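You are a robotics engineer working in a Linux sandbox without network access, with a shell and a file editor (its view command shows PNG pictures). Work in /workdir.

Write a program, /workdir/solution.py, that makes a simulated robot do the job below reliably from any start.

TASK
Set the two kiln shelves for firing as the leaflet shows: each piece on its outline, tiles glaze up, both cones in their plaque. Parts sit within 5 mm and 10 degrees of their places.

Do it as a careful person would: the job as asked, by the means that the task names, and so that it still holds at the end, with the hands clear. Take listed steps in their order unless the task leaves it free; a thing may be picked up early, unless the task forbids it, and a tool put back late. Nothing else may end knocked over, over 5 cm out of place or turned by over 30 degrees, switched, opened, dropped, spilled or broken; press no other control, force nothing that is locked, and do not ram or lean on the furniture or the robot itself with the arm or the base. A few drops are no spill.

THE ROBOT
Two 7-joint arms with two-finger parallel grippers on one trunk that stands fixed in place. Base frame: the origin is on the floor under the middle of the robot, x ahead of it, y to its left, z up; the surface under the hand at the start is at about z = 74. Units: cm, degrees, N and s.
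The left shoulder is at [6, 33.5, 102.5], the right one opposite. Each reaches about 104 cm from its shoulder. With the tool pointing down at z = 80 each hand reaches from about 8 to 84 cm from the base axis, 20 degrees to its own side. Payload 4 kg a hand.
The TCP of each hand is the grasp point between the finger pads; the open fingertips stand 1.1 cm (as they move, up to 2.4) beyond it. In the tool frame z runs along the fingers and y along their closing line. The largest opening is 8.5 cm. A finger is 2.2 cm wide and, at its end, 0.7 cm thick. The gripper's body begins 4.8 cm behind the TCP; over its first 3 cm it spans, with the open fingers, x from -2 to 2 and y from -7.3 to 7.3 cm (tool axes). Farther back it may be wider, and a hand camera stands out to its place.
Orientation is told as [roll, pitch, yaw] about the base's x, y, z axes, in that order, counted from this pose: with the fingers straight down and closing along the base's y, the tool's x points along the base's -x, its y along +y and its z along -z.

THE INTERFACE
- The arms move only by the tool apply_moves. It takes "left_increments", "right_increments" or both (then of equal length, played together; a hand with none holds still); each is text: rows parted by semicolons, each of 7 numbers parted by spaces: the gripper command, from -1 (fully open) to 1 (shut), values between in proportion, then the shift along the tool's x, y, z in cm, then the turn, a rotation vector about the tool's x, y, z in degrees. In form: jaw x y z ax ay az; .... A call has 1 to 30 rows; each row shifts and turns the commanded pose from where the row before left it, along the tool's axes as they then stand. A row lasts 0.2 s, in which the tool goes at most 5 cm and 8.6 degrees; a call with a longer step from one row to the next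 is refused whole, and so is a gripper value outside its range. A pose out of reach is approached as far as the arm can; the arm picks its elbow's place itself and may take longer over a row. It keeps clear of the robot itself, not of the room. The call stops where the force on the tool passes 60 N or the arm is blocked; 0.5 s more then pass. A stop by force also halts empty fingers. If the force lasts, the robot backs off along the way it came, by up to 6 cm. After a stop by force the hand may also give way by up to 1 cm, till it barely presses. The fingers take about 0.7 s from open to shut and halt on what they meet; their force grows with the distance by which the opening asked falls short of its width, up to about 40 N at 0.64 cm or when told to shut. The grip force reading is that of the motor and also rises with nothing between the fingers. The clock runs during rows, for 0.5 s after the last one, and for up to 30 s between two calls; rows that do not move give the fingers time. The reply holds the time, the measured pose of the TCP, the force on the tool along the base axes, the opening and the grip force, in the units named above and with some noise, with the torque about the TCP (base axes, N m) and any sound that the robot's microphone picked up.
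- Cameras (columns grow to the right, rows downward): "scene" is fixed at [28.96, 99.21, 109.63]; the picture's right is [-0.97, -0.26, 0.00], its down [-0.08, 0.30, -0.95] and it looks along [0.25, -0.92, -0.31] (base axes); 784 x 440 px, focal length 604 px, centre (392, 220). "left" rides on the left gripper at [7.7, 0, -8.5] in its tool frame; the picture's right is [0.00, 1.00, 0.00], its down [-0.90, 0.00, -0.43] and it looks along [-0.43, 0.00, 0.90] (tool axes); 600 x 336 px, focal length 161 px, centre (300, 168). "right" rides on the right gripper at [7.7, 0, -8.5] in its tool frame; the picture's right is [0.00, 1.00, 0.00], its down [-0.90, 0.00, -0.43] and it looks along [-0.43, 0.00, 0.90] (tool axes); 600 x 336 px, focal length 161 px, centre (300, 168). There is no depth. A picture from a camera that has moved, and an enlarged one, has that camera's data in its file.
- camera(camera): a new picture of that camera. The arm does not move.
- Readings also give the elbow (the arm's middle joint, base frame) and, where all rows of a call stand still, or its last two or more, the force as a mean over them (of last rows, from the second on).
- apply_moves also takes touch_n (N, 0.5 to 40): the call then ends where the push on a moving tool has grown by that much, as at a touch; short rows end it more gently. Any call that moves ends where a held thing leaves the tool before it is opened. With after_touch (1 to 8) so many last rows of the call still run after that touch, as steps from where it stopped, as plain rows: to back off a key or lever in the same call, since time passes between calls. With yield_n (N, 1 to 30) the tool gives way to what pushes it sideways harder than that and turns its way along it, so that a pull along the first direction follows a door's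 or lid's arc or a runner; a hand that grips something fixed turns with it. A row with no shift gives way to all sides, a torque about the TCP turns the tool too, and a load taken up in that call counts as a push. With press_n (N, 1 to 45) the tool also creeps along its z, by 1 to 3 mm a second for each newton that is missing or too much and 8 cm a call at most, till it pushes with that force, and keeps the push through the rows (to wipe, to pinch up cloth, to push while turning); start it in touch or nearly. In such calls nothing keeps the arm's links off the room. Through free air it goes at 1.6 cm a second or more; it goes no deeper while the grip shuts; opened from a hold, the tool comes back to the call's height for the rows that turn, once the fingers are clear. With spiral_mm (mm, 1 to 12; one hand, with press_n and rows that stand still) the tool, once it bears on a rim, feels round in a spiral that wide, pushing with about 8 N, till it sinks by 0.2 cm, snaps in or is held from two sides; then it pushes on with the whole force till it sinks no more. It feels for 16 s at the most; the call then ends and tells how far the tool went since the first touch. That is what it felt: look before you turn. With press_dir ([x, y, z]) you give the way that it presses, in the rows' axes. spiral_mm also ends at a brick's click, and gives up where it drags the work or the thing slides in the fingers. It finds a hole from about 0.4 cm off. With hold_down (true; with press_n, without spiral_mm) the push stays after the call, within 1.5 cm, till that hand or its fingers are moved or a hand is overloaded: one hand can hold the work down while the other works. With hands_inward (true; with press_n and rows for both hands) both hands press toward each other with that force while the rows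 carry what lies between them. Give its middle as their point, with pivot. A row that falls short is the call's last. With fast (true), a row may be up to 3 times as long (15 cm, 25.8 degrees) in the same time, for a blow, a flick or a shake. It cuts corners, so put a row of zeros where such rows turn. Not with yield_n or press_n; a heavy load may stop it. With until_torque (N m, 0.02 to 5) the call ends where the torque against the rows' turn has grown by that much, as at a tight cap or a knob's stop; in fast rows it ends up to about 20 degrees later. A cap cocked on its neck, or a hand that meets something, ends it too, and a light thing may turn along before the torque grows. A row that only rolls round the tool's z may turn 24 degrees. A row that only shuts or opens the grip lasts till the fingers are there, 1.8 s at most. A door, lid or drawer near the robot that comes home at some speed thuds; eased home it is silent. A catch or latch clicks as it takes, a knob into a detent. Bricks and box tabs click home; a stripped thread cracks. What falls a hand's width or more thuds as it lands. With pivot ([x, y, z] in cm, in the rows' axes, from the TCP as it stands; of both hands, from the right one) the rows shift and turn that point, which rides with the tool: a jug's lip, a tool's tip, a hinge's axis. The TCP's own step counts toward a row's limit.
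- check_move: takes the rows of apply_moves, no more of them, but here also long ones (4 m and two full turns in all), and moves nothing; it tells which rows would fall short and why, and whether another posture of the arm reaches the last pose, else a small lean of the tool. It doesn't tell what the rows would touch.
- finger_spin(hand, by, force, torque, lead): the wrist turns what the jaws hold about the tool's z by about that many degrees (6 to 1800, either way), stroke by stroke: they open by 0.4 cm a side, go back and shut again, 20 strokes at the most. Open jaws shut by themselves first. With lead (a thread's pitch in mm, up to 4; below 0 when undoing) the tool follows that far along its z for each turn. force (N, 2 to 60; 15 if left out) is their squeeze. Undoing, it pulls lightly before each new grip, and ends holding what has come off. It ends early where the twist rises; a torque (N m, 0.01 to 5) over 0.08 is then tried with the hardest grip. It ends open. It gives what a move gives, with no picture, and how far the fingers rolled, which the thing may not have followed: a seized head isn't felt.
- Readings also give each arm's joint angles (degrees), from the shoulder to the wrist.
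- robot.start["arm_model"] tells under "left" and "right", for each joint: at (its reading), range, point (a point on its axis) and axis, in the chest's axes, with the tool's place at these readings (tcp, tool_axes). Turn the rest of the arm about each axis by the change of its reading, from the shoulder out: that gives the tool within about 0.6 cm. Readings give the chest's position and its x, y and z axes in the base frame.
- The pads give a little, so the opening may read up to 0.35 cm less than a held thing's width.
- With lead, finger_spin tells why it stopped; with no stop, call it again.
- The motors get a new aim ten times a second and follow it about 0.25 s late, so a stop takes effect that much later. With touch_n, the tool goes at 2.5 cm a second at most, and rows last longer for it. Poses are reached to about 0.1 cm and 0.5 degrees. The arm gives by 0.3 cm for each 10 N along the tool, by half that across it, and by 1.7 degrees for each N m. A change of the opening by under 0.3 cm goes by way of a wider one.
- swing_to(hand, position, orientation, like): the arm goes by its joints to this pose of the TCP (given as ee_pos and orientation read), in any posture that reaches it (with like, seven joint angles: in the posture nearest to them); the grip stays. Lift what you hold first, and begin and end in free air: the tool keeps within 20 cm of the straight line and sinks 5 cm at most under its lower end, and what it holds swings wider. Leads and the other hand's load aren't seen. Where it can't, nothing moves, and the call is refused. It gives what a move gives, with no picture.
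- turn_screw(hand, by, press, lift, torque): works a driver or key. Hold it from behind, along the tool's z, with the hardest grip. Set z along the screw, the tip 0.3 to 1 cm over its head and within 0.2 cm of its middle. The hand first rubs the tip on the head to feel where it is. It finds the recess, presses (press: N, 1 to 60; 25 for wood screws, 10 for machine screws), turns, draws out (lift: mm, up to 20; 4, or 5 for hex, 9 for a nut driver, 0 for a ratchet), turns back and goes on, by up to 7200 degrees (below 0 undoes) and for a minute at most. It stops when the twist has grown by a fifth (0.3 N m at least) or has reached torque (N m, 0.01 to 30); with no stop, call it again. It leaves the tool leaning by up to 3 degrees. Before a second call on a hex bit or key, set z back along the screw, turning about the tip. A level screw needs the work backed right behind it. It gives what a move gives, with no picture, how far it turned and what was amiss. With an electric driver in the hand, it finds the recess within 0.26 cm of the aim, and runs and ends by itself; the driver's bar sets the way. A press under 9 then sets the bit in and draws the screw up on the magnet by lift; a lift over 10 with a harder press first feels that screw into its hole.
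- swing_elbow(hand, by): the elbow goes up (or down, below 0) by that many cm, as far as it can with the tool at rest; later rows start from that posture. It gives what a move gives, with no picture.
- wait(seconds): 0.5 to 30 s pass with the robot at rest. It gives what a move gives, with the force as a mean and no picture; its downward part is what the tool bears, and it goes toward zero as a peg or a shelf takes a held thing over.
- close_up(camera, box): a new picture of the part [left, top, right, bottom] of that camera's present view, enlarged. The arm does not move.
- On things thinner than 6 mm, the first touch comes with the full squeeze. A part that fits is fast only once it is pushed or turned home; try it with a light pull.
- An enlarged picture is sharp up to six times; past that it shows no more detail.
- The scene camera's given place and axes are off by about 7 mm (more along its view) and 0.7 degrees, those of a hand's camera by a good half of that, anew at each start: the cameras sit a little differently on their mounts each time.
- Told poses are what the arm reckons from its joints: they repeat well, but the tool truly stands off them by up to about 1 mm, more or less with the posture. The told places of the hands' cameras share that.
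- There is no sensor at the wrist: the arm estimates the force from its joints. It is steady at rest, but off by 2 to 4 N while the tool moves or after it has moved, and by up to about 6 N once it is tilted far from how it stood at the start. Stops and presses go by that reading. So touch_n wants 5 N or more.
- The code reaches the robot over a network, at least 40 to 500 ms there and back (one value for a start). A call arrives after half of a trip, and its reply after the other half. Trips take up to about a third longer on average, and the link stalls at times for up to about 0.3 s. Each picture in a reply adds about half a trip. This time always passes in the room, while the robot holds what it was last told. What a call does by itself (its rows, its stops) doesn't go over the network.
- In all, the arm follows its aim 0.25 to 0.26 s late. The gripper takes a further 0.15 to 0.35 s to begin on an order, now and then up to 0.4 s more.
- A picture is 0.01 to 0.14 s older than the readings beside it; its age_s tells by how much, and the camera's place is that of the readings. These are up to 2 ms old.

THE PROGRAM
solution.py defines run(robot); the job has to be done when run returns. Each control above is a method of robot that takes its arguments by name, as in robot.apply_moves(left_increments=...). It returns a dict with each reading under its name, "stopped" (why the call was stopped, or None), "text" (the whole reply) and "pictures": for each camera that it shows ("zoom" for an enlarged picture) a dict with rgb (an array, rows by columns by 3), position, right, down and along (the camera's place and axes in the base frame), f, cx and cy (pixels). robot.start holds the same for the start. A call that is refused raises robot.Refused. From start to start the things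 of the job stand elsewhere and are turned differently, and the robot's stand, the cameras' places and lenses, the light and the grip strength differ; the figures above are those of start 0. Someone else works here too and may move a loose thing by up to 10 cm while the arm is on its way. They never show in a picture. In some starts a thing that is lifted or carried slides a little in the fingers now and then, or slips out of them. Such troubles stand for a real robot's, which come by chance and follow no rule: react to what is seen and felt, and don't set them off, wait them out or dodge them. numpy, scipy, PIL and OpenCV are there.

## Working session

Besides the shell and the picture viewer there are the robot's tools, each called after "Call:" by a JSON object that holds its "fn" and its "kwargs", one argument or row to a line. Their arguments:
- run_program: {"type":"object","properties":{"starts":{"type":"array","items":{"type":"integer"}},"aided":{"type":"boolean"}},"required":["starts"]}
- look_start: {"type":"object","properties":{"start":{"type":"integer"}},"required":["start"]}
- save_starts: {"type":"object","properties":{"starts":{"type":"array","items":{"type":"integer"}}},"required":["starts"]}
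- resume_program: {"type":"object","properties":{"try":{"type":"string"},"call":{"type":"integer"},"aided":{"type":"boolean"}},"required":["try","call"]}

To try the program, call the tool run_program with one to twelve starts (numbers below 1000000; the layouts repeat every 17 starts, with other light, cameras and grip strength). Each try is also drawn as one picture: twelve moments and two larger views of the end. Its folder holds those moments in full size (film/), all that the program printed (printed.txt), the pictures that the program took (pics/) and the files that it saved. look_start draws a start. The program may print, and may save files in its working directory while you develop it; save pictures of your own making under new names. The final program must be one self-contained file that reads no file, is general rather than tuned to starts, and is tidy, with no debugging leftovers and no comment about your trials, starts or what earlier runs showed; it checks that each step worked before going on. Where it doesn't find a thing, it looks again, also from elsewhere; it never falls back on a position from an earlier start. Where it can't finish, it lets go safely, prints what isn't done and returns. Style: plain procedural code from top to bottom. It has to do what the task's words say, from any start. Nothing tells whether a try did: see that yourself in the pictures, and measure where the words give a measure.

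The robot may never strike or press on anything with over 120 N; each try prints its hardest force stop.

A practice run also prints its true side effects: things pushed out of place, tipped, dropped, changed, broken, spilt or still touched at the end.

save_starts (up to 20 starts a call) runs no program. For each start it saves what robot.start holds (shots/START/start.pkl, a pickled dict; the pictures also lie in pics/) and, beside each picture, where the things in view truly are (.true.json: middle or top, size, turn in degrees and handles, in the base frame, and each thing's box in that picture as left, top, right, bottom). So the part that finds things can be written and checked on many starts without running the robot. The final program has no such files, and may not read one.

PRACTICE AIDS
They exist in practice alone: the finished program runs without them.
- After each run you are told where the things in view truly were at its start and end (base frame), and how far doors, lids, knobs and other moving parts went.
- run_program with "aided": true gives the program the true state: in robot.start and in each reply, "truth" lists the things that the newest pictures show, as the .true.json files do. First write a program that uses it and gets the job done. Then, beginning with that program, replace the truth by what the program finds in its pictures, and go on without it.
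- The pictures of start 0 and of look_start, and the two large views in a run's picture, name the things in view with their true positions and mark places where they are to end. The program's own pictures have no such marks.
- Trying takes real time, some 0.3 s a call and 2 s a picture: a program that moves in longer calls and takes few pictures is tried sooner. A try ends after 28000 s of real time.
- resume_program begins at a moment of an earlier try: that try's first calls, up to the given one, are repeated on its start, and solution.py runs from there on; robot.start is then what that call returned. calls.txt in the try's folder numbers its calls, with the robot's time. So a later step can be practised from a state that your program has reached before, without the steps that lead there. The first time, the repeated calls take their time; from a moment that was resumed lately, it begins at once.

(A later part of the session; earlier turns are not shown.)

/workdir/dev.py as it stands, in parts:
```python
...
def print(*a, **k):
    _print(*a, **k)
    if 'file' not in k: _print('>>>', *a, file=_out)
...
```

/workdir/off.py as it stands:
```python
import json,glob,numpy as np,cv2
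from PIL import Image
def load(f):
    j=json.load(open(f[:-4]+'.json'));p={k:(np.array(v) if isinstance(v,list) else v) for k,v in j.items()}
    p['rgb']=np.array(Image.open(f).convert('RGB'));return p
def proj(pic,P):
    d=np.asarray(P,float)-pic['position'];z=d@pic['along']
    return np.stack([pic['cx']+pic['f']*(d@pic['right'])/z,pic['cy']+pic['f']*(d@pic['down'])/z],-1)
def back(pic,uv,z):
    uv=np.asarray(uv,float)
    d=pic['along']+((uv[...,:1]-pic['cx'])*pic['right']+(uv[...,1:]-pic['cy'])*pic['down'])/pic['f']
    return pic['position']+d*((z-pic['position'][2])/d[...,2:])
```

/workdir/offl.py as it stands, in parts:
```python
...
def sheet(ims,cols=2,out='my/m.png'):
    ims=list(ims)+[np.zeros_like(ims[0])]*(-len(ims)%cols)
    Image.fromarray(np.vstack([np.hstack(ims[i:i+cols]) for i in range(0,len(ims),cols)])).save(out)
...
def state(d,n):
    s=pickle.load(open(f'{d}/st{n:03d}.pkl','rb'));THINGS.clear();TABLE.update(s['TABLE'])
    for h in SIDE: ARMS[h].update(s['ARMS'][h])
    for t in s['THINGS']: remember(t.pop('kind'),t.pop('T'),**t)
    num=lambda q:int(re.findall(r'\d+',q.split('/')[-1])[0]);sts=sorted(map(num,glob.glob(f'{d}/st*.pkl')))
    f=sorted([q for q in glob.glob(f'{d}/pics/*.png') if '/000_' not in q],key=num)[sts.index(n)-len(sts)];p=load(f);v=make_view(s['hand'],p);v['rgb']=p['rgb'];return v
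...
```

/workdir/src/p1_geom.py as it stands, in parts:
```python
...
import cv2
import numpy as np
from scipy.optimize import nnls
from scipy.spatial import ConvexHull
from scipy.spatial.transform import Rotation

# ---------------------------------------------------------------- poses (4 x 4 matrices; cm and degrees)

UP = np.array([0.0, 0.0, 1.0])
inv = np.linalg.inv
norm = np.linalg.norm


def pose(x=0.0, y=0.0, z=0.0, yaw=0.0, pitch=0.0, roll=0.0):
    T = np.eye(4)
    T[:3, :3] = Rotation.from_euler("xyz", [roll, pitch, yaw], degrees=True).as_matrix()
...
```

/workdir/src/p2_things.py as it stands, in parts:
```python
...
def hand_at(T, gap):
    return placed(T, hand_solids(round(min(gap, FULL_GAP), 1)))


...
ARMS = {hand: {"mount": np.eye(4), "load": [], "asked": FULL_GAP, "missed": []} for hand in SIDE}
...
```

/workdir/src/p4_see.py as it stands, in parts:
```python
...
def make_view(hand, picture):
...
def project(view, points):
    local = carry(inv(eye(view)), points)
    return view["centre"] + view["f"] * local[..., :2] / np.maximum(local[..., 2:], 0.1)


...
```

View /workdir/my/m.png

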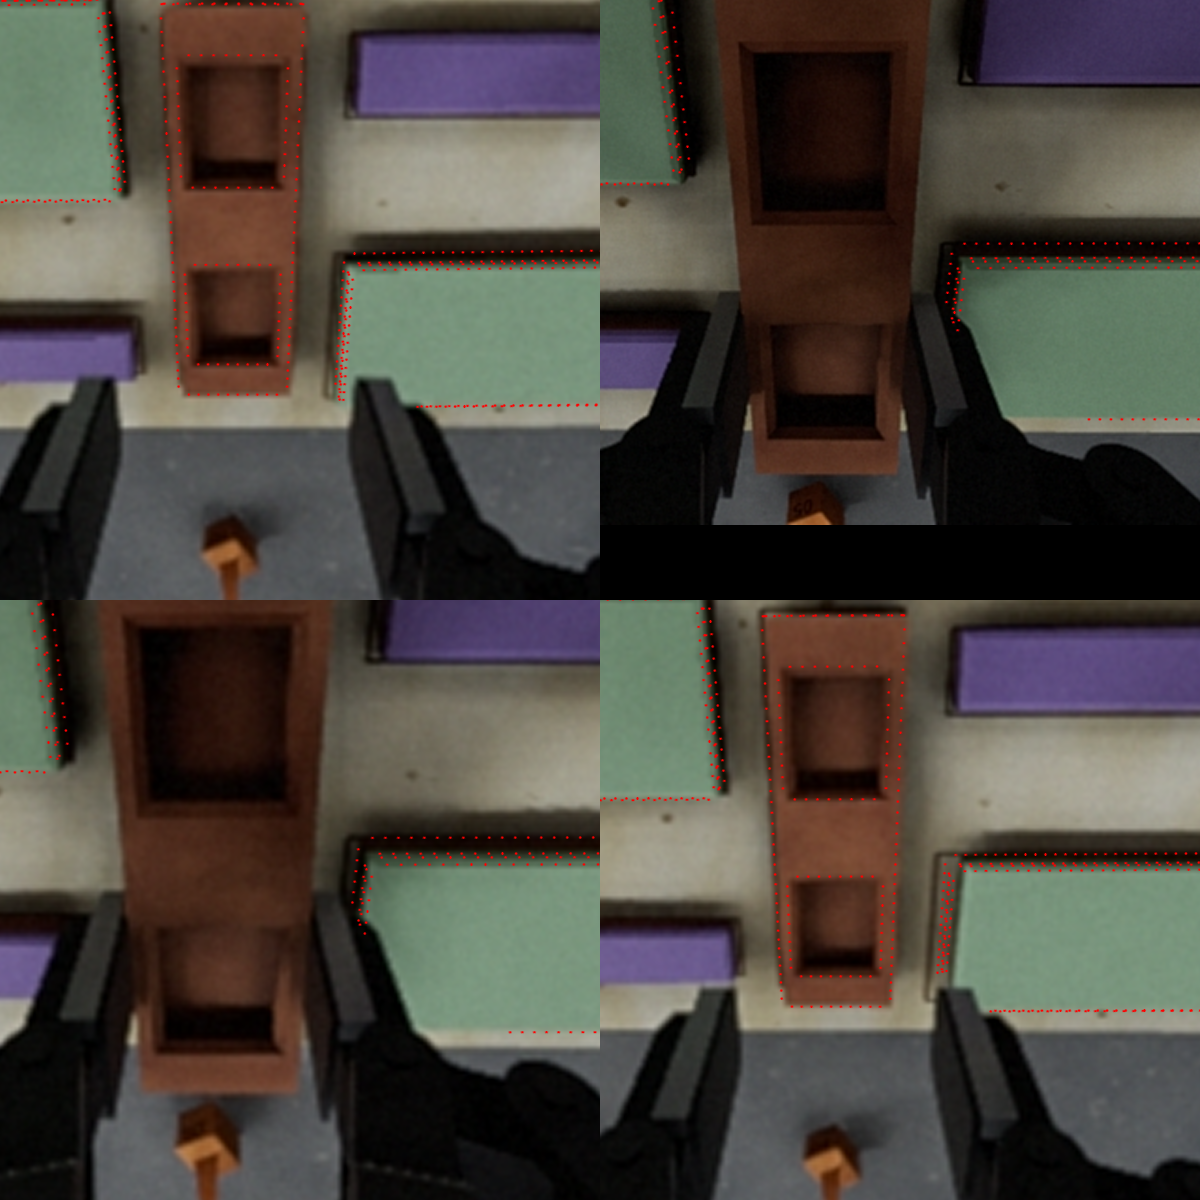

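```bash
cd /workdir; for f in runs/0[34]*_start*/log.txt; do n=$(grep -c "in hand plaque" $f); if [ $n -gt 1 ]; then echo "== $f"; grep  "inspect \(plaque\|liner\|oblong\)\|plan.*plaque\|seat plaque\|in hand plaque" $f | cut -c1-150 | uniq | grep -v "\['cone" | awk '{$1=$1};1' | tail -22; fi; done 2>/dev/null | head -230
```

```text
== runs/032_start15/log.txt
plan 0.02s plaque 1 ('left', [61.0, 27.7, 74.0], [1.1, -0.0, 2.7, 180.0, -32.0, 0.0], 1.4, [58.4, -24.9, 82.8], np.float64(24.2), [])
plan 0.01s plaque 1 ('left', [61.0, 27.7, 74.0], [1.1, -0.0, 2.7, 180.0, -32.0, 0.0], 1.4, [58.4, -24.9, 82.8], np.float64(24.2), [])
plan 0.01s plaque 1 ('left', [61.0, 27.7, 74.0], [1.1, -0.0, 2.7, 180.0, -32.0, 0.0], 1.4, [58.4, -24.9, 82.8], np.float64(21.5), [])
plan 0.03s plaque 1 None
plan 0.02s plaque 1 None
in hand plaque [-0.06 -0.04 0. 0.03 0.01 -0.15] 0.94 1.77
plan 0.02s plaque 1 None
in hand plaque [-0.09 -0.04 -0. -0. -0.05 -0.08] 1.0 1.78
plan 0.02s plaque 1 ('right', [34.1, -20.9, 74.0], [0.0, 0.0, 2.5, 0.0, -0.0, 0.0], 1.4, [58.4, -24.9, 82.8], np.float64(5.8), [])
plan 0.02s plaque 1 ('right', [34.1, -21.0, 74.0], [0.0, 0.0, 2.5, 0.0, -0.0, 0.0], 1.4, [58.4, -24.9, 82.8], np.float64(3.6), [])
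in hand plaque [-0.11 -0.04 -0.05 -0.01 -0.14 -0.09] 0.96 1.85
seat plaque 0 [0.08 0.18]
inspect plaque 0 0.6 False [0.19 0.59]
inspect liner 0 0.54 False [0.26 0.17]
inspect liner 1 0.87 False [0.09 0.22]
inspect oblong 0 0.86 False [0.29 0.05]
inspect oblong 1 0.78 False [0.16 0.37]
== runs/032_start8/log.txt
plan 0.02s plaque 1 ('right', [33.9, -9.0, 74.0], [0.0, -0.0, 2.5, 180.0, -0.0, 0.0], 1.4, [60.0, -15.4, 82.7], np.float64(2.4), [])
plan 0.02s plaque 1 None
in hand plaque [-0.05 0.01 -0.05 -0.01 -0.11 -0.07] 0.94 1.74
plan 0.02s plaque 1 None
in hand plaque [ 0.02 -0.03 0.05 -0.05 -0.07 0.31] 1.0 1.82
plan 0.02s plaque 1 None
in hand plaque [-0.02 0. -0.04 0. -0.13 0.01] 0.99 1.8
plan 0.02s plaque 1 None
in hand plaque [ 0.1 -0.04 0.03 -0.04 -0.04 0.29] 1.0 1.84
plan 0.02s plaque 1 None
in hand plaque [-0.03 0.01 -0.01 -0. -0.12 -0.07] 0.99 1.86
plan 0.02s plaque 1 None
in hand plaque [ 0.05 -0.03 0.07 -0.05 -0.1 0.32] 1.0 1.72
plan 0.02s plaque 1 None
in hand plaque [-0.04 -0. -0.04 0.03 -0.12 0.3 ] 0.99 1.78
plan 0.02s plaque 1 ('right', [34.0, -20.9, 74.0], [0.4, 0.0, 2.6, 0.0, -12.0, 0.0], 1.4, [60.0, -15.4, 82.7], np.float64(5.9), [])
plan 0.02s plaque 1 ('right', [34.0, -20.9, 74.0], [0.4, 0.0, 2.6, 0.0, -12.0, 0.0], 1.4, [60.0, -15.4, 82.7], np.float64(6.2), [])
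plan 0.03s plaque 1 ('right', [34.0, -20.9, 74.0], [0.4, 0.0, 2.6, 0.0, -12.0, 0.0], 1.4, [60.0, -15.4, 82.7], np.float64(6.2), [])
plan 0.03s plaque 1 ('right', [34.0, -20.9, 74.0], [0.4, 0.0, 2.6, 0.0, -12.0, 0.0], 1.4, [60.0, -15.4, 82.7], np.float64(5.9), [])
plan 0.02s plaque 1 ('right', [34.0, -20.9, 74.0], [0.4, 0.0, 2.6, 0.0, -12.0, 0.0], 1.4, [60.0, -15.4, 82.7], np.float64(5.9), [])
plan 0.02s plaque 1 ('right', [34.0, -20.8, 74.0], [0.0, 0.0, 2.5, 0.0, -0.0, 0.0], 1.4, [60.0, -15.4, 82.7], np.float64(6.6), [])
plan 0.03s plaque 1 ('right', [34.0, -20.8, 74.0], [0.4, 0.0, 2.6, 0.0, -12.0, 0.0], 1.4, [60.0, -15.4, 82.7], np.float64(6.2), [])
== runs/033_start16/log.txt
plan 0.03s plaque 1 ('left', [63.5, 27.9, 73.8], [0.0, 0.0, 2.5, 0.0, -0.0, 0.0], 1.4, [46.7, -21.1, 82.6], np.float64(10.7), [])
plan 0.02s plaque 1 ('left', [63.5, 27.9, 73.8], [0.0, 0.0, 2.5, 0.0, -0.0, 0.0], 1.4, [46.7, -21.1, 82.6], np.float64(10.7), [])
plan 0.02s plaque 1 ('left', [63.3, 27.9, 73.8], [0.0, 0.0, 2.5, 0.0, -0.0, 0.0], 1.4, [46.7, -21.1, 82.6], np.float64(6.9), [])
in hand plaque [-0.05 -0.09 -0.05 -0. -0.05 0.39] 0.89 1.7
in hand plaque [-0.02 -0.09 -0.01 -0.01 0.03 0.06] 0.87 1.68
seat plaque 0 [0.06 0.01]
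inspect plaque 0 0.79 False [0.17 2.16]
inspect liner 0 0.9 False [0.18 0.23]
inspect liner 1 0.8 False [0.14 0.03]
inspect oblong 0 0.83 False [0.17 0.08]
inspect oblong 1 0.85 False [0.08 0.3 ]
== runs/033_start7/log.txt
plan 0.03s plaque 1 ('left', [41.5, 38.1, 74.0], [-0.4, 0.0, 2.6, 0.0, 12.0, 0.0], 1.4, [46.5, -23.7, 82.8], np.float64(12.6), [])
plan 0.02s plaque 1 ('left', [41.5, 38.1, 74.0], [-0.4, 0.0, 2.6, 0.0, 12.0, 0.0], 1.4, [46.5, -23.7, 82.8], np.float64(12.6), [])
plan 0.02s plaque 1 ('left', [41.5, 38.1, 74.0], [-0.4, 0.0, 2.6, 0.0, 12.0, 0.0], 1.4, [46.5, -23.7, 82.8], np.float64(8.6), [])
plan 0.12s plaque 1 ('left', [37.0, 41.2, 74.1], [0.0, 0.0, 2.5, 0.0, -0.0, 0.0], 1.4, [34.0, 3.0, 74.0], np.float64(6.6), [])
plan 0.12s plaque 1 ('left', [37.0, 41.2, 74.1], [0.0, 0.0, 2.5, 0.0, -0.0, 0.0], 1.4, [34.0, 3.0, 74.0], np.float64(3.4), [])
in hand plaque [-0.12 -0.01 -0.03 -0.01 -0.08 0.31] 0.89 1.72
plan 0.03s plaque 1 ('right', [34.1, 3.0, 74.0], [0.0, -0.0, 2.5, 180.0, -0.0, 0.0], 1.4, [46.5, -23.7, 82.8], np.float64(6.7), [])
plan 0.03s plaque 1 ('right', [34.1, 2.9, 74.0], [0.0, -0.0, 2.5, 180.0, -0.0, 0.0], 1.4, [46.5, -23.7, 82.8], np.float64(2.5), [])
in hand plaque [ 0.12 0.02 0.04 0.01 0.04 -0.05] 0.91 1.75
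seat plaque 0 [0.06 0.04]
inspect plaque 0 0.63 False [0.06 0.02]
inspect liner 0 0.81 False [0.18 0.02]
inspect liner 1 0.81 False [0.15 0.06]
inspect oblong 0 0.85 False [0.18 0.43]
inspect oblong 1 0.9 False [0.02 0.11]
== runs/035_start28/log.txt
plan 0.36s plaque 1 ('left', [61.8, 20.2, 74.8], [0.0, 0.0, 2.5, 0.0, -0.0, 0.0], 1.4, [34.0, 3.0, 73.9], np.float64(9.4), [])
plan 0.35s plaque 1 ('left', [61.8, 20.2, 74.8], [0.0, 0.0, 2.5, 0.0, -0.0, 0.0], 1.4, [34.0, 3.0, 73.9], np.float64(9.4), [])
plan 0.31s plaque 1 ('left', [61.8, 20.2, 74.8], [0.0, 0.0, 2.5, 0.0, -0.0, 0.0], 1.4, [34.0, 3.0, 73.9], np.float64(6.5), [])
in hand plaque [ 0.06 0.01 -0.01 -0. -0.11 0.4 ] 0.88 1.72
plan 0.02s plaque 1 ('right', [33.9, 3.1, 73.9], [0.0, -0.0, 2.5, 180.0, -0.0, 0.0], 1.4, [58.4, -14.9, 82.7], np.float64(6.3), [])
plan 0.02s plaque 1 ('right', [34.0, 3.2, 73.9], [0.0, -0.0, 2.5, 180.0, -0.0, 0.0], 1.4, [58.4, -14.9, 82.7], np.float64(2.1), [])
in hand plaque [-0.04 0.03 0.09 -0. 0.18 0.09] 0.99 1.89
seat plaque 0 [0.08 0.02]
inspect plaque 0 0.72 False [0.1 0.25]
inspect liner 0 0.78 False [0.08 0. ]
inspect liner 1 0.77 False [0.19 0.19]
inspect oblong 0 0.7 False [0.14 0.29]
inspect oblong 1 0.74 False [0.29 0.28]
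== runs/038_start52/log.txt
plan 0.02s plaque 1 ('right', [31.6, 36.5, 73.9], [-0.4, 0.0, 2.6, 0.0, 12.0, 0.0], 1.4, [53.7, -11.0, 82.6], np.float64(11.1), [])
plan 0.01s plaque 1 ('right', [31.6, 36.5, 73.9], [-0.4, 0.0, 2.6, 0.0, 12.0, 0.0], 1.4, [53.7, -11.0, 82.6], np.float64(11.1), [])
plan 0.02s plaque 1 ('right', [31.5, 36.5, 73.9], [-0.4, 0.0, 2.6, 0.0, 12.0, 0.0], 1.4, [53.7, -11.0, 82.6], np.float64(6.9), [])
in hand plaque [-0.06 -0.02 0.42 0.03 -0.08 -0.33] 0.98 1.31
in hand plaque [-0.02 -0.02 -0.01 -0. -0. 0.01] 0.97 1.89
seat plaque 0 [0.08 0.02]
inspect plaque 0 0.78 False [0.23 0.23]
inspect liner 0 0.72 False [0.06 0.84]
inspect liner 1 0.76 False [0.18 0.39]
inspect oblong 0 0.97 False [0.21 0.02]
inspect oblong 1 0.79 False [0.08 0.46]
== runs/038_start62/log.txt
plan 0.03s plaque 1 ('left', [64.8, 34.1, 74.0], [0.4, -0.0, 2.6, 180.0, 12.0, 0.0], 1.4, [58.3, -15.1, 82.8], np.float64(11.3), [])
plan 0.02s plaque 1 ('left', [64.6, 34.1, 74.0], [0.4, -0.0, 2.6, 180.0, 12.0, 0.0], 1.4, [58.3, -15.1, 82.8], np.float64(7.7), [])
in hand plaque [ 0.09 0.02 0.06 -0. 0.18 0.08] 0.95 1.81
seat plaque 0 [0.17 0.27]
inspect plaque 0 0.74 False [0.46 0.28]
inspect liner 0 0.66 False [0.32 0.19]
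inspect liner 1 0.72 False [0.11 0.19]
inspect oblong 0 0.89 False [0.29 0.03]
inspect oblong 1 0.88 False [0.24 0.04]
seat plaque 0 [0.44 0.23]
plan 0.08s plaque 1 ('right', [57.9, -15.1, 82.8], [2.0, -0.0, 2.5, 180.0, -0.0, 0.0], 0.6, [58.3, -15.1, 82.8], np.float64(14.8), [])
plan 0.06s plaque 1 ('right', [57.7, -15.1, 82.8], [2.0, -0.0, 2.5, 180.0, -0.0, 0.0], 0.6, [58.3, -15.1, 82.8], np.float64(11.6), [])
in hand plaque [-0.07 -0.01 0.2 0. 0.57 -0.09] 0.96 1.49
in hand plaque [-0.04 -0.02 0.02 0. -0.07 0.02] 0.95 1.82
seat plaque 0 [0.11 0.16]
inspect plaque 0 0.75 False [0.19 0.1 ]
inspect liner 0 0.64 False [0.33 0.14]
inspect liner 1 0.68 False [0.12 1.35]
inspect oblong 0 0.83 False [0.29 0.06]
inspect oblong 1 0.83 False [0.23 0.5 ]
== runs/039_start69/log.txt
plan 0.02s plaque 1 ('right', [31.6, 36.5, 74.0], [-0.4, 0.0, 2.6, 0.0, 12.0, 0.0], 1.4, [53.7, -10.9, 82.8], np.float64(11.0), [])
plan 0.01s plaque 1 ('right', [31.6, 36.5, 74.0], [-0.4, 0.0, 2.6, 0.0, 12.0, 0.0], 1.4, [53.7, -10.9, 82.8], np.float64(11.0), [])
plan 0.02s plaque 1 ('right', [31.5, 36.6, 74.0], [-0.4, 0.0, 2.6, 0.0, 12.0, 0.0], 1.4, [53.7, -10.9, 82.8], np.float64(7.1), [])
in hand plaque [-0.07 0.01 0.63 0.01 -0.1 -0.23] 0.93 0.83
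in hand plaque [-0.03 0. 0.01 -0.01 -0.12 0.03] 0.93 1.74
seat plaque 0 [0.11 0.46]
inspect plaque 0 0.63 False [0.15 0.34]
inspect liner 0 0.75 False [0.02 0.24]
inspect liner 1 0.64 False [0.15 0.75]
inspect oblong 0 0.92 False [0.04 0.11]
inspect oblong 1 0.72 False [0.03 0.18]
seat plaque 0 [0.17 0.27]
inspect plaque 0 0.6 False [0.16 0.61]
inspect liner 0 0.74 False [0.02 0.6 ]
inspect liner 1 0.68 False [0.2 0.86]
inspect oblong 0 0.93 False [0.02 0.15]
inspect oblong 1 0.7 False [0.05 0.49]
== runs/043_start51/log.txt
seat plaque 0 [0.14 0.08]
inspect plaque 0 0.6 False [0.41 1.05]
inspect liner 0 0.62 False [0.18 0.02]
inspect liner 1 0.84 False [0.07 0.1 ]
inspect oblong 0 0.88 False [0.08 0.15]
inspect oblong 1 0.9 False [0.05 0.27]
seat plaque 0 [0.42 0.51]
plan 0.05s plaque 1 ('right', [57.7, -14.8, 82.7], [0.0, -0.0, 2.5, 180.0, -0.0, 0.0], 0.6, [58.2, -14.8, 82.7], np.float64(11.2), [])
plan 0.04s plaque 1 ('right', [57.6, -14.8, 82.7], [0.0, -0.0, 2.5, 180.0, -0.0, 0.0], 0.6, [58.2, -14.8, 82.7], np.float64(7.8), [])
in hand plaque [-0.04 -0.03 -0.03 0. -0.08 0.22] 0.97 1.87
seat plaque 0 [0.01 0.3 ]
inspect plaque 0 0.63 False [0.14 2.38]
inspect liner 0 0.59 False [0.21 0.03]
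inspect liner 1 0.77 False [0.22 0.07]
inspect oblong 0 0.86 False [0.16 0.19]
inspect oblong 1 0.87 False [0.07 0.12]
seat plaque 0 [0.08 0.23]
inspect plaque 0 0.59 False [0.12 1.25]
inspect liner 0 0.58 False [0.1 0.2]
inspect liner 1 0.77 False [0.06 0.08]
inspect oblong 0 0.85 False [0.16 0.09]
inspect oblong 1 0.88 False [0.07 0.21]
== runs/043_start62/log.txt
seat plaque 0 [0.11 0.09]
inspect plaque 0 0.75 False [0.34 0.5 ]
inspect liner 0 0.64 False [0.26 0.07]
inspect liner 1 0.79 False [0.17 0.06]
inspect oblong 0 0.9 False [0.18 0.07]
inspect oblong 1 0.83 False [0.09 0.29]
seat plaque 0 [0.34 0.83]
inspect plaque 0 0.8 False [0.4 0.78]
inspect liner 0 0.65 False [0.26 0.19]
inspect liner 1 0.84 False [0.04 0.03]
inspect oblong 0 0.91 False [0.16 0.12]
inspect oblong 1 0.86 False [0.09 0.25]
seat plaque 0 [0.41 0.78]
plan 0.04s plaque 1 ('right', [57.9, -14.9, 82.7], [0.0, -0.0, 2.5, 180.0, -0.0, 0.0], 0.6, [58.3, -15.0, 82.7], np.float64(11.3), [])
plan 0.03s plaque 1 ('right', [57.8, -14.8, 82.7], [0.0, -0.0, 2.5, 180.0, -0.0, 0.0], 0.6, [58.3, -15.0, 82.7], np.float64(7.3), [])
in hand plaque [ 0.02 -0.01 -0.07 0. -0.04 -0.14] 0.97 1.87
seat plaque 0 [0.02 0.01]
inspect plaque 0 0.65 False [0.06 1.57]
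inspect liner 0 0.64 False [0.32 0.06]
inspect liner 1 0.86 False [0.04 0.05]
inspect oblong 0 0.92 False [0.18 0.13]
inspect oblong 1 0.87 False [0.09 0.29]
== runs/044_start60/log.txt
plan 0.02s plaque 1 ('left', [62.0, 53.0, 74.0], [0.0, 0.0, 2.5, 0.0, -0.0, 0.0], 1.4, [56.7, -8.8, 82.8], np.float64(8.4), [])
plan 0.01s plaque 1 ('left', [62.0, 53.0, 74.0], [0.0, 0.0, 2.5, 0.0, -0.0, 0.0], 1.4, [56.7, -8.8, 82.8], np.float64(8.4), [])
plan 0.01s plaque 1 ('left', [61.9, 52.9, 74.0], [0.0, 0.0, 2.5, 0.0, -0.0, 0.0], 1.4, [56.7, -8.8, 82.8], np.float64(4.5), [])
in hand plaque [ 0. 0. -0.03 0. -0.12 -0.13] 0.94 1.84
seat plaque 0 [0.17 0.09]
inspect plaque 0 0.59 False [0.41 0.19]
inspect liner 0 0.77 False [0.17 0.52]
inspect liner 1 0.65 False [0.32 0.11]
inspect oblong 0 0.93 False [0.07 0.03]
inspect oblong 1 0.93 False [0.18 0.3 ]
seat plaque 0 [0.36 0.45]
plan 0.06s plaque 1 ('right', [57.0, -8.9, 82.8], [-2.0, 0.0, 2.5, 0.0, -0.0, 0.0], 0.6, [56.7, -9.0, 82.8], np.float64(12.2), [])
plan 0.05s plaque 1 ('right', [57.0, -8.9, 82.8], [-2.0, 0.0, 2.5, 0.0, -0.0, 0.0], 0.6, [56.7, -9.0, 82.8], np.float64(12.2), [])
plan 0.04s plaque 1 ('right', [56.9, -9.0, 82.8], [-2.0, 0.0, 2.5, 0.0, -0.0, 0.0], 0.6, [56.7, -9.0, 82.8], np.float64(9.3), [])
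in hand plaque [ 0.04 0.01 -0.03 0. -0.04 -0.2 ] 0.92 1.75
seat plaque 0 [0.11 0.02]
inspect plaque 0 0.71 False [0.12 0.14]
inspect liner 0 0.76 False [0.14 0.22]
inspect liner 1 0.73 False [0.1 0.53]
inspect oblong 0 0.91 False [0.07 0.03]
inspect oblong 1 0.79 False [0.13 0.11]
```

```bash
cd /workdir; grep -n "^ *41[0-7]\b" runs/044_start60/calls.txt | cut -c1-420; cat build.sh; cp solution.py dev_044.py
cat > solution.py <<'E'
def run(robot):
    def see(tag):
        r = robot.close_up(camera="right", box=[290, 130, 600, 304])
        print(tag, r.get("right_finger_gap"), r.get("right_ee_pos"), [(t["name"], t["centre"]) for t in r["truth"] if "oblong" in t["name"] or "plaque" in t["name"]])
    see("lowered")
    jaw = 1 - 2 * 4.0 / 8.5
    r = robot.apply_moves(right_increments=";".join([f"{jaw:.4f} 0 0 0 0 0 0"] * 3))
    print(r["text"])
    see("opened")
    r = robot.apply_moves(right_increments=";".join([f"{jaw:.4f} 0 0 -3.25 0 0 0"] * 2 + [f"{jaw:.4f} 0 0 0 0 0 0"]))
    print(r["text"])
    see("risen")
E
```

```text
410:410 647.5 s apply_moves
411:411 647.6 s close_up
412:412 647.6 s camera
413:413 648.6 s apply_moves
414:414 650.2 s apply_moves
415:415 651.6 s apply_moves
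416:416 652.8 s apply_moves
417:417 652.8 s camera
#!/bin/bash
# ./build.sh [final]
cd /workdir
if [ "$1" = final ]; then cat src/p*.py | grep -v '^ *LOG\.append' | python3 -c "import sys;print(sys.stdin.read().replace('LOG = []\n\n\n','').rstrip())" > solution.py
else cat src/p*.py dev.py $1 > solution.py; fi
python3 -m py_compile solution.py && wc -l solution.py
```

Call:
{"fn": "resume_program", "kwargs": {
  "try": "044_start60",
  "call": 414,
  "aided": true
}}

```text
start 60: the program ran to its end; ended at 653 s after 5 calls; force stops 0; side effects: none; picture: runs/045_start60/film.png
truly, at the start (base frame, cm): bottom shelf middle [56.7, -8.7, 75.1], turned -89.0 degrees; upper shelf middle [53.8, 25.8, 78.2], turned -97.0 degrees; small hexagon middle [54.3, -29.3, 74.5], turned -42.0 degrees; small hexagon middle [44.7, -33.0, 74.5], turned -1.0 degrees; small hexagon middle [65.1, -29.8, 74.5], turned -146.0 degrees; small hexagon middle [37.0, -15.7, 74.5], turned 173.0 degrees; small hexagon middle [53.3, -43.5, 74.5], turned 101.0 degrees; small hexagon middle [64.4, -48.3, 74.5], turned -73.0 degrees; small hexagon middle [90.5, -24.1, 74.5], turned -32.0 degrees; small hexagon middle [75.0, -26.5, 74.5], turned -132.0 degrees; shelf prop middle [74.0, -38.8, 76.5], turned -174.0 degrees; shelf prop middle [71.5, -0.9, 76.5], turned 142.0 degrees; shelf prop middle [75.4, 5.4, 76.5], turned 94.0 degrees; shelf prop middle [68.5, 14.3, 76.5], turned 35.0 degrees; small oblong middle [36.3, 24.4, 74.5], turned -9.0 degrees; short liner middle [71.5, 25.8, 74.5], turned 71.0 degrees
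truly, at the end (base frame, cm): bottom shelf middle [56.7, -8.7, 75.1], turned -89.0 degrees; upper shelf middle [56.6, -8.8, 82.0], turned -89.0 degrees; small hexagon middle [53.4, -8.9, 76.7], turned 31.0 degrees; small hexagon middle [56.8, -14.6, 76.7], turned 91.0 degrees; small hexagon middle [60.1, -8.7, 76.7], turned -89.0 degrees; small hexagon middle [56.6, -3.0, 76.7], turned -149.0 degrees; small hexagon middle [50.0, -3.1, 76.7], turned 91.0 degrees; small hexagon middle [63.4, -2.9, 76.7], turned -30.0 degrees; small hexagon middle [63.6, -14.4, 76.7], turned -89.0 degrees; small hexagon middle [50.1, -14.7, 76.7], turned -89.0 degrees; shelf prop middle [51.3, -20.7, 78.7], turned -179.0 degrees; shelf prop middle [62.2, 3.2, 78.7], turned -179.0 degrees; shelf prop middle [51.0, 3.0, 78.7], turned 91.0 degrees; small oblong middle [60.0, -0.6, 83.3], turned 91.0 degrees; short liner middle [52.4, -0.6, 83.3], turned -88.0 degrees; witness cone middle [34.1, -8.9, 77.1], turned 120.0 degrees
lowered None None [('small oblong', [60.0, -0.6, 83.3])]
clock: 652.1
left_ee_pos: [45.05, 62.01, 97.9]
left_orientation: [0.3, -0.1, 179.7]
left_contact_force: [0.2, 0.1, -1.1]
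left_mean force: [0.05, 0.21, -1.26]
left_wrist_torque: [0.01, -0.11, 0.11]
left_finger_gap: 2.81
left_grasp_force: 0.0
left_joint angles: [-25.3, 27.7, 18.2, 83.7, -9.0, 70.3, 44.9]
left_elbow: [23.62, 41.9, 139.7]
right_ee_pos: [54.63, -9.05, 85.26]
right_orientation: [-0.2, 0.1, -179.1]
right_contact_force: [0.1, 0.6, -0.8]
right_mean force: [0.46, 0.56, -1.13]
right_wrist_torque: [-0.13, 0.02, 0.12]
right_finger_gap: 4.03
right_grasp_force: 0.0
right_joint angles: [21.7, 42.2, -7.6, 82.1, 5.9, 55.9, -29.7]
right_elbow: [32.39, -23.09, 133.71]
right joints allow a turn about the tool's z of: [190.0, -240.0]
chest position: [-0.0, 0.01, 102.49]
chest axes: [[1.0, 0.0, 0.0], [0.0, 1.0, 0.0], [0.0, 0.0, 1.0]]
opened None None [('small oblong', [60.0, -0.6, 83.3])]
clock: 653.3
left_ee_pos: [45.05, 62.01, 97.9]
left_orientation: [0.3, -0.1, 179.7]
left_contact_force: [0.3, -0.1, -0.9]
left_wrist_torque: [0.09, -0.05, 0.06]
left_finger_gap: 2.81
left_grasp_force: 0.1
left_joint angles: [-25.3, 27.7, 18.2, 83.7, -9.0, 70.3, 44.9]
left_elbow: [23.62, 41.9, 139.7]
right_ee_pos: [54.61, -9.02, 91.77]
right_orientation: [-0.3, 0.1, -179.1]
right_contact_force: [0.4, 1.0, -0.9]
right_wrist_torque: [-0.12, 0.06, 0.04]
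right_finger_gap: 4.03
right_grasp_force: 0.0
right_joint angles: [21.6, 37.8, -7.9, 77.2, 5.1, 65.1, -29.0]
right_elbow: [30.1, -24.1, 135.81]
right joints allow a turn about the tool's z of: [190.0, -240.0]
chest position: [-0.0, 0.01, 102.49]
chest axes: [[1.0, 0.0, 0.0], [0.0, 1.0, 0.0], [0.0, 0.0, 1.0]]
risen None None [('small oblong', [60.0, -0.6, 83.3])]
```

```bash
cd /workdir; cp dev_044.py solution.py; python3 - <<'E'
import glob
from PIL import Image
fs=sorted(glob.glob('runs/045_start60/pics/*zoom*.png'))[-3:];print(fs)
ims=[Image.open(f) for f in fs];w,h=ims[0].size
o=Image.new('RGB',(w*2,h*2))
for i,m in enumerate(ims): o.paste(m,((i%2)*w,(i//2)*h))
o.save('my/m.png')
E
```

```text
['runs/045_start60/pics/462_zoom.png', 'runs/045_start60/pics/464_zoom.png', 'runs/045_start60/pics/466_zoom.png']
```

View /workdir/my/m.png

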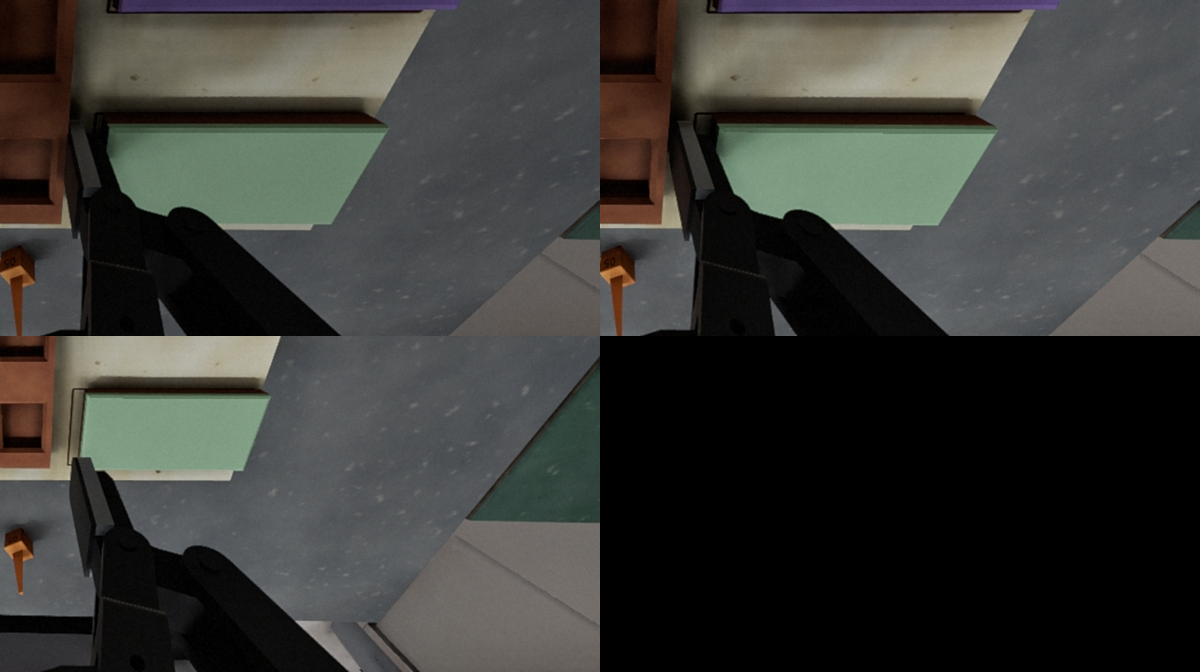

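```bash
cd /workdir; cat > mkrel.py <<'E'
import sys
open('solution.py','w').write('''
import numpy as np
CALLS = %s
def run(robot):
    def edge():
        p = robot.close_up(camera="right", box=[420, 170, 520, 226])["pictures"]["zoom"]
        im = p["rgb"].astype(float); g = (im[..., 1] - im[..., 0] > 15) & (im[..., 1] > 110) & (im[..., 1] - im[..., 2] > 15)
        rows = np.flatnonzero(g.any(1)); rows = rows[rows < 300][10:100]
        return np.mean([np.flatnonzero(g[r]).max() for r in rows]) / p["f"] * 11.5
    e0 = edge()
    for gaps in CALLS:
        r = robot.apply_moves(right_increments=";".join(f"{1 - 2 * g / 8.5:.4f} 0 0 0 0 0 0" for g in gaps))
        print(gaps, r["clock"], "gap", r["right_finger_gap"], "force", r["right_grasp_force"], r["right_ee_pos"], "pushed %%.2f" %% (edge() - e0))
''' % sys.argv[1])
E
python3 mkrel.py '[[3.3]*3,[4.0]*3,[3.3]*3,[2.2]*3,[4.0]*3]'
```

```text
(no output)
```

Call:
{"fn": "resume_program", "kwargs": {
  "try": "044_start60",
  "call": 414
}}

```text
start 60: the program ran to its end; ended at 659 s after 11 calls; force stops 0; side effects: none; picture: runs/046_start60/film.png
truly, at the start (base frame, cm): bottom shelf middle [56.7, -8.7, 75.1], turned -89.0 degrees; upper shelf middle [53.8, 25.8, 78.2], turned -97.0 degrees; small hexagon middle [54.3, -29.3, 74.5], turned -42.0 degrees; small hexagon middle [44.7, -33.0, 74.5], turned -1.0 degrees; small hexagon middle [65.1, -29.8, 74.5], turned -146.0 degrees; small hexagon middle [37.0, -15.7, 74.5], turned 173.0 degrees; small hexagon middle [53.3, -43.5, 74.5], turned 101.0 degrees; small hexagon middle [64.4, -48.3, 74.5], turned -73.0 degrees; small hexagon middle [90.5, -24.1, 74.5], turned -32.0 degrees; small hexagon middle [75.0, -26.5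, 74.5], turned -132.0 degrees; shelf prop middle [74.0, -38.8, 76.5], turned -174.0 degrees; shelf prop middle [71.5, -0.9, 76.5], turned 142.0 degrees; shelf prop middle [75.4, 5.4, 76.5], turned 94.0 degrees; shelf prop middle [68.5, 14.3, 76.5], turned 35.0 degrees; small oblong middle [36.3, 24.4, 74.5], turned -9.0 degrees; short liner middle [71.5, 25.8, 74.5], turned 71.0 degrees
truly, at the end (base frame, cm): bottom shelf middle [56.7, -8.7, 75.1], turned -89.0 degrees; upper shelf middle [56.6, -8.8, 82.0], turned -89.0 degrees; small hexagon middle [50.0, -3.1, 76.7], turned 91.0 degrees; small hexagon middle [63.4, -2.9, 76.7], turned -30.0 degrees; small hexagon middle [63.6, -14.4, 76.7], turned -89.0 degrees; small hexagon middle [50.1, -14.7, 76.7], turned -89.0 degrees; small oblong middle [60.0, -0.6, 83.3], turned 91.0 degrees; short liner middle [52.4, -0.6, 83.3], turned -88.0 degrees; witness cone middle [34.1, -8.9, 77.1], turned 120.0 degrees; small oblong middle [53.4, -17.7, 83.3], turned -89.0 degrees; short liner middle [61.1, -17.0, 83.3], turned 91.0 degrees; witness cone middle [34.0, 9.0, 77.1], turned 150.0 degrees; cone plaque middle [56.6, -8.9, 83.4], turned -89.0 degrees; wooden rest middle [53.9, 25.9, 75.7], turned -97.0 degrees; leaflet middle [89.7, 5.0, 87.3], turned -90.0 degrees
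[3.3, 3.3, 3.3] 652.0 gap 3.39 force 3.8 [54.63, -9.06, 85.25] pushed 0.34
[4.0, 4.0, 4.0] 653.6 gap 4.0 force 0.1 [54.63, -9.06, 85.25] pushed 0.33
[3.3, 3.3, 3.3] 655.2 gap 3.39 force 3.3 [54.63, -9.06, 85.25] pushed 0.33
[2.2, 2.2, 2.2] 656.9 gap 3.39 force 29.3 [54.63, -9.06, 85.26] pushed 0.33
[4.0, 4.0, 4.0] 658.5 gap 4.03 force 0.1 [54.64, -9.05, 85.22] pushed 0.36
```

```bash
cd /workdir; python3 mkrel.py '[[2.9]*3,[3.8]*3,[3.3]*3,[4.0]*3,[4.4]*3,[4.8]*3,[5.2]*3,[5.6]*3]'
```

```text
(no output)
```

Call:
{"fn": "resume_program", "kwargs": {
  "try": "044_start60",
  "call": 414
}}

```text
start 60: the program ran to its end; ended at 663 s after 17 calls; force stops 0; side effects: none; picture: runs/047_start60/film.png
truly, at the start (base frame, cm): bottom shelf middle [56.7, -8.7, 75.1], turned -89.0 degrees; upper shelf middle [53.8, 25.8, 78.2], turned -97.0 degrees; small hexagon middle [54.3, -29.3, 74.5], turned -42.0 degrees; small hexagon middle [44.7, -33.0, 74.5], turned -1.0 degrees; small hexagon middle [65.1, -29.8, 74.5], turned -146.0 degrees; small hexagon middle [37.0, -15.7, 74.5], turned 173.0 degrees; small hexagon middle [53.3, -43.5, 74.5], turned 101.0 degrees; small hexagon middle [64.4, -48.3, 74.5], turned -73.0 degrees; small hexagon middle [90.5, -24.1, 74.5], turned -32.0 degrees; small hexagon middle [75.0, -26.5, 74.5], turned -132.0 degrees; shelf prop middle [74.0, -38.8, 76.5], turned -174.0 degrees; shelf prop middle [71.5, -0.9, 76.5], turned 142.0 degrees; shelf prop middle [75.4, 5.4, 76.5], turned 94.0 degrees; shelf prop middle [68.5, 14.3, 76.5], turned 35.0 degrees; small oblong middle [36.3, 24.4, 74.5], turned -9.0 degrees; short liner middle [71.5, 25.8, 74.5], turned 71.0 degrees
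truly, at the end (base frame, cm): bottom shelf middle [56.7, -8.7, 75.1], turned -89.0 degrees; upper shelf middle [56.6, -8.8, 82.0], turned -89.0 degrees; small hexagon middle [50.0, -3.1, 76.7], turned 91.0 degrees; small hexagon middle [63.4, -2.9, 76.7], turned -30.0 degrees; small hexagon middle [63.6, -14.4, 76.7], turned -89.0 degrees; small hexagon middle [50.1, -14.7, 76.7], turned -89.0 degrees; small oblong middle [60.0, -0.6, 83.3], turned 91.0 degrees; short liner middle [52.4, -0.4, 83.3], turned -88.0 degrees; witness cone middle [34.1, -8.9, 77.1], turned 120.0 degrees; small oblong middle [53.3, -18.1, 83.3], turned -89.0 degrees; short liner middle [61.1, -17.0, 83.3], turned 91.0 degrees; witness cone middle [34.0, 9.0, 77.1], turned 150.0 degrees; cone plaque middle [56.6, -8.9, 83.4], turned -89.0 degrees; wooden rest middle [53.9, 25.9, 75.7], turned -97.0 degrees; leaflet middle [89.7, 5.0, 87.3], turned -90.0 degrees
[2.9, 2.9, 2.9] 651.5 gap 3.39 force 16.2 [54.62, -9.05, 85.25] pushed 0.00
[3.8, 3.8, 3.8] 653.1 gap 3.83 force 0.1 [54.62, -9.05, 85.25] pushed 0.22
[3.3, 3.3, 3.3] 654.7 gap 3.39 force 1.3 [54.62, -9.05, 85.25] pushed 0.22
[4.0, 4.0, 4.0] 656.4 gap 4.0 force 0.1 [54.62, -9.05, 85.25] pushed 0.22
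[4.4, 4.4, 4.4] 658.0 gap 4.41 force 0.1 [54.62, -9.05, 85.25] pushed 0.22
[4.8, 4.8, 4.8] 659.6 gap 4.81 force 0.0 [54.62, -9.05, 85.25] pushed 0.38
[5.2, 5.2, 5.2] 661.0 gap 5.19 force 0.1 [54.62, -9.04, 85.26] pushed 0.54
[5.6, 5.6, 5.6] 662.7 gap 5.6 force 0.0 [54.64, -9.04, 85.24] pushed 0.72
```

```bash
cd /workdir; cat > solution.py <<'E'
def run(robot):
    for g in (None, 4.0, 4.8):
        if g:
            r = robot.apply_moves(right_increments=";".join([f"{1 - 2 * g / 8.5:.4f} 0 0 0 0 0 0"] * 3))
        robot.close_up(camera="right", box=[280, 180, 420, 259])
        robot.close_up(camera="scene", box=[300, 150, 500, 262])
    robot.camera(camera="scene")
E
```

```text
(no output)
```

Call:
{"fn": "resume_program", "kwargs": {
  "try": "044_start60",
  "call": 414
}}

```text
start 60: the program ran to its end; ended at 654 s after 9 calls; force stops 0; side effects: none; picture: runs/048_start60/film.png
truly, at the start (base frame, cm): bottom shelf middle [56.7, -8.7, 75.1], turned -89.0 degrees; upper shelf middle [53.8, 25.8, 78.2], turned -97.0 degrees; small hexagon middle [54.3, -29.3, 74.5], turned -42.0 degrees; small hexagon middle [44.7, -33.0, 74.5], turned -1.0 degrees; small hexagon middle [65.1, -29.8, 74.5], turned -146.0 degrees; small hexagon middle [37.0, -15.7, 74.5], turned 173.0 degrees; small hexagon middle [53.3, -43.5, 74.5], turned 101.0 degrees; small hexagon middle [64.4, -48.3, 74.5], turned -73.0 degrees; small hexagon middle [90.5, -24.1, 74.5], turned -32.0 degrees; small hexagon middle [75.0, -26.5, 74.5], turned -132.0 degrees; shelf prop middle [74.0, -38.8, 76.5], turned -174.0 degrees; shelf prop middle [71.5, -0.9, 76.5], turned 142.0 degrees; shelf prop middle [75.4, 5.4, 76.5], turned 94.0 degrees; shelf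 prop middle [68.5, 14.3, 76.5], turned 35.0 degrees; small oblong middle [36.3, 24.4, 74.5], turned -9.0 degrees; short liner middle [71.5, 25.8, 74.5], turned 71.0 degrees
truly, at the end (base frame, cm): bottom shelf middle [56.7, -8.7, 75.1], turned -89.0 degrees; upper shelf middle [56.6, -8.8, 82.0], turned -89.0 degrees; small hexagon middle [50.0, -3.1, 76.7], turned 91.0 degrees; small hexagon middle [63.4, -2.9, 76.7], turned -30.0 degrees; small hexagon middle [63.6, -14.4, 76.7], turned -89.0 degrees; small hexagon middle [50.1, -14.7, 76.7], turned -89.0 degrees; small oblong middle [60.0, -0.6, 83.3], turned 91.0 degrees; short liner middle [52.4, -0.6, 83.3], turned -88.0 degrees; witness cone middle [34.1, -8.9, 77.1], turned 120.0 degrees; small oblong middle [53.4, -17.8, 83.3], turned -89.0 degrees; short liner middle [61.1, -17.0, 83.3], turned 91.0 degrees; witness cone middle [34.0, 9.0, 77.1], turned 150.0 degrees; cone plaque middle [56.6, -8.9, 83.4], turned -89.0 degrees; wooden rest middle [53.9, 25.9, 75.7], turned -97.0 degrees; leaflet middle [89.7, 5.0, 87.3], turned -90.0 degrees
```

```bash
cd /workdir; cp dev_044.py solution.py; cat > t30.py <<'E'
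from offl import *
v0=state('runs/044_start60',412)
fs=sorted(glob.glob('runs/048_start60/pics/*zoom*.png'))[-6:];print(fs)
ims=[]
for f,g in zip(fs[::2],(3.39,4.03,4.81)):
    p=load(f);ARMS['right']['gap']=g;v=make_view('right',p);im=(255*(p['rgb']/255.)**0.55).astype(np.uint8)
    im=cv2.resize(im,None,fx=1.3,fy=1.3);im2=im.copy()
    for s in hand_at(ARMS['right']['at'],g)[:8]:
        cv2.polylines(im2,[cv2.convexHull((project(v,s['corners'])*1.3).astype(np.int32))],True,(255,0,0),1,cv2.LINE_AA)
    ims+=[im,im2]
sheet(ims)
E
python3 t30.py
```

```text
['runs/048_start60/pics/463_zoom.png', 'runs/048_start60/pics/464_zoom.png', 'runs/048_start60/pics/466_zoom.png', 'runs/048_start60/pics/467_zoom.png', 'runs/048_start60/pics/469_zoom.png', 'runs/048_start60/pics/470_zoom.png']
```

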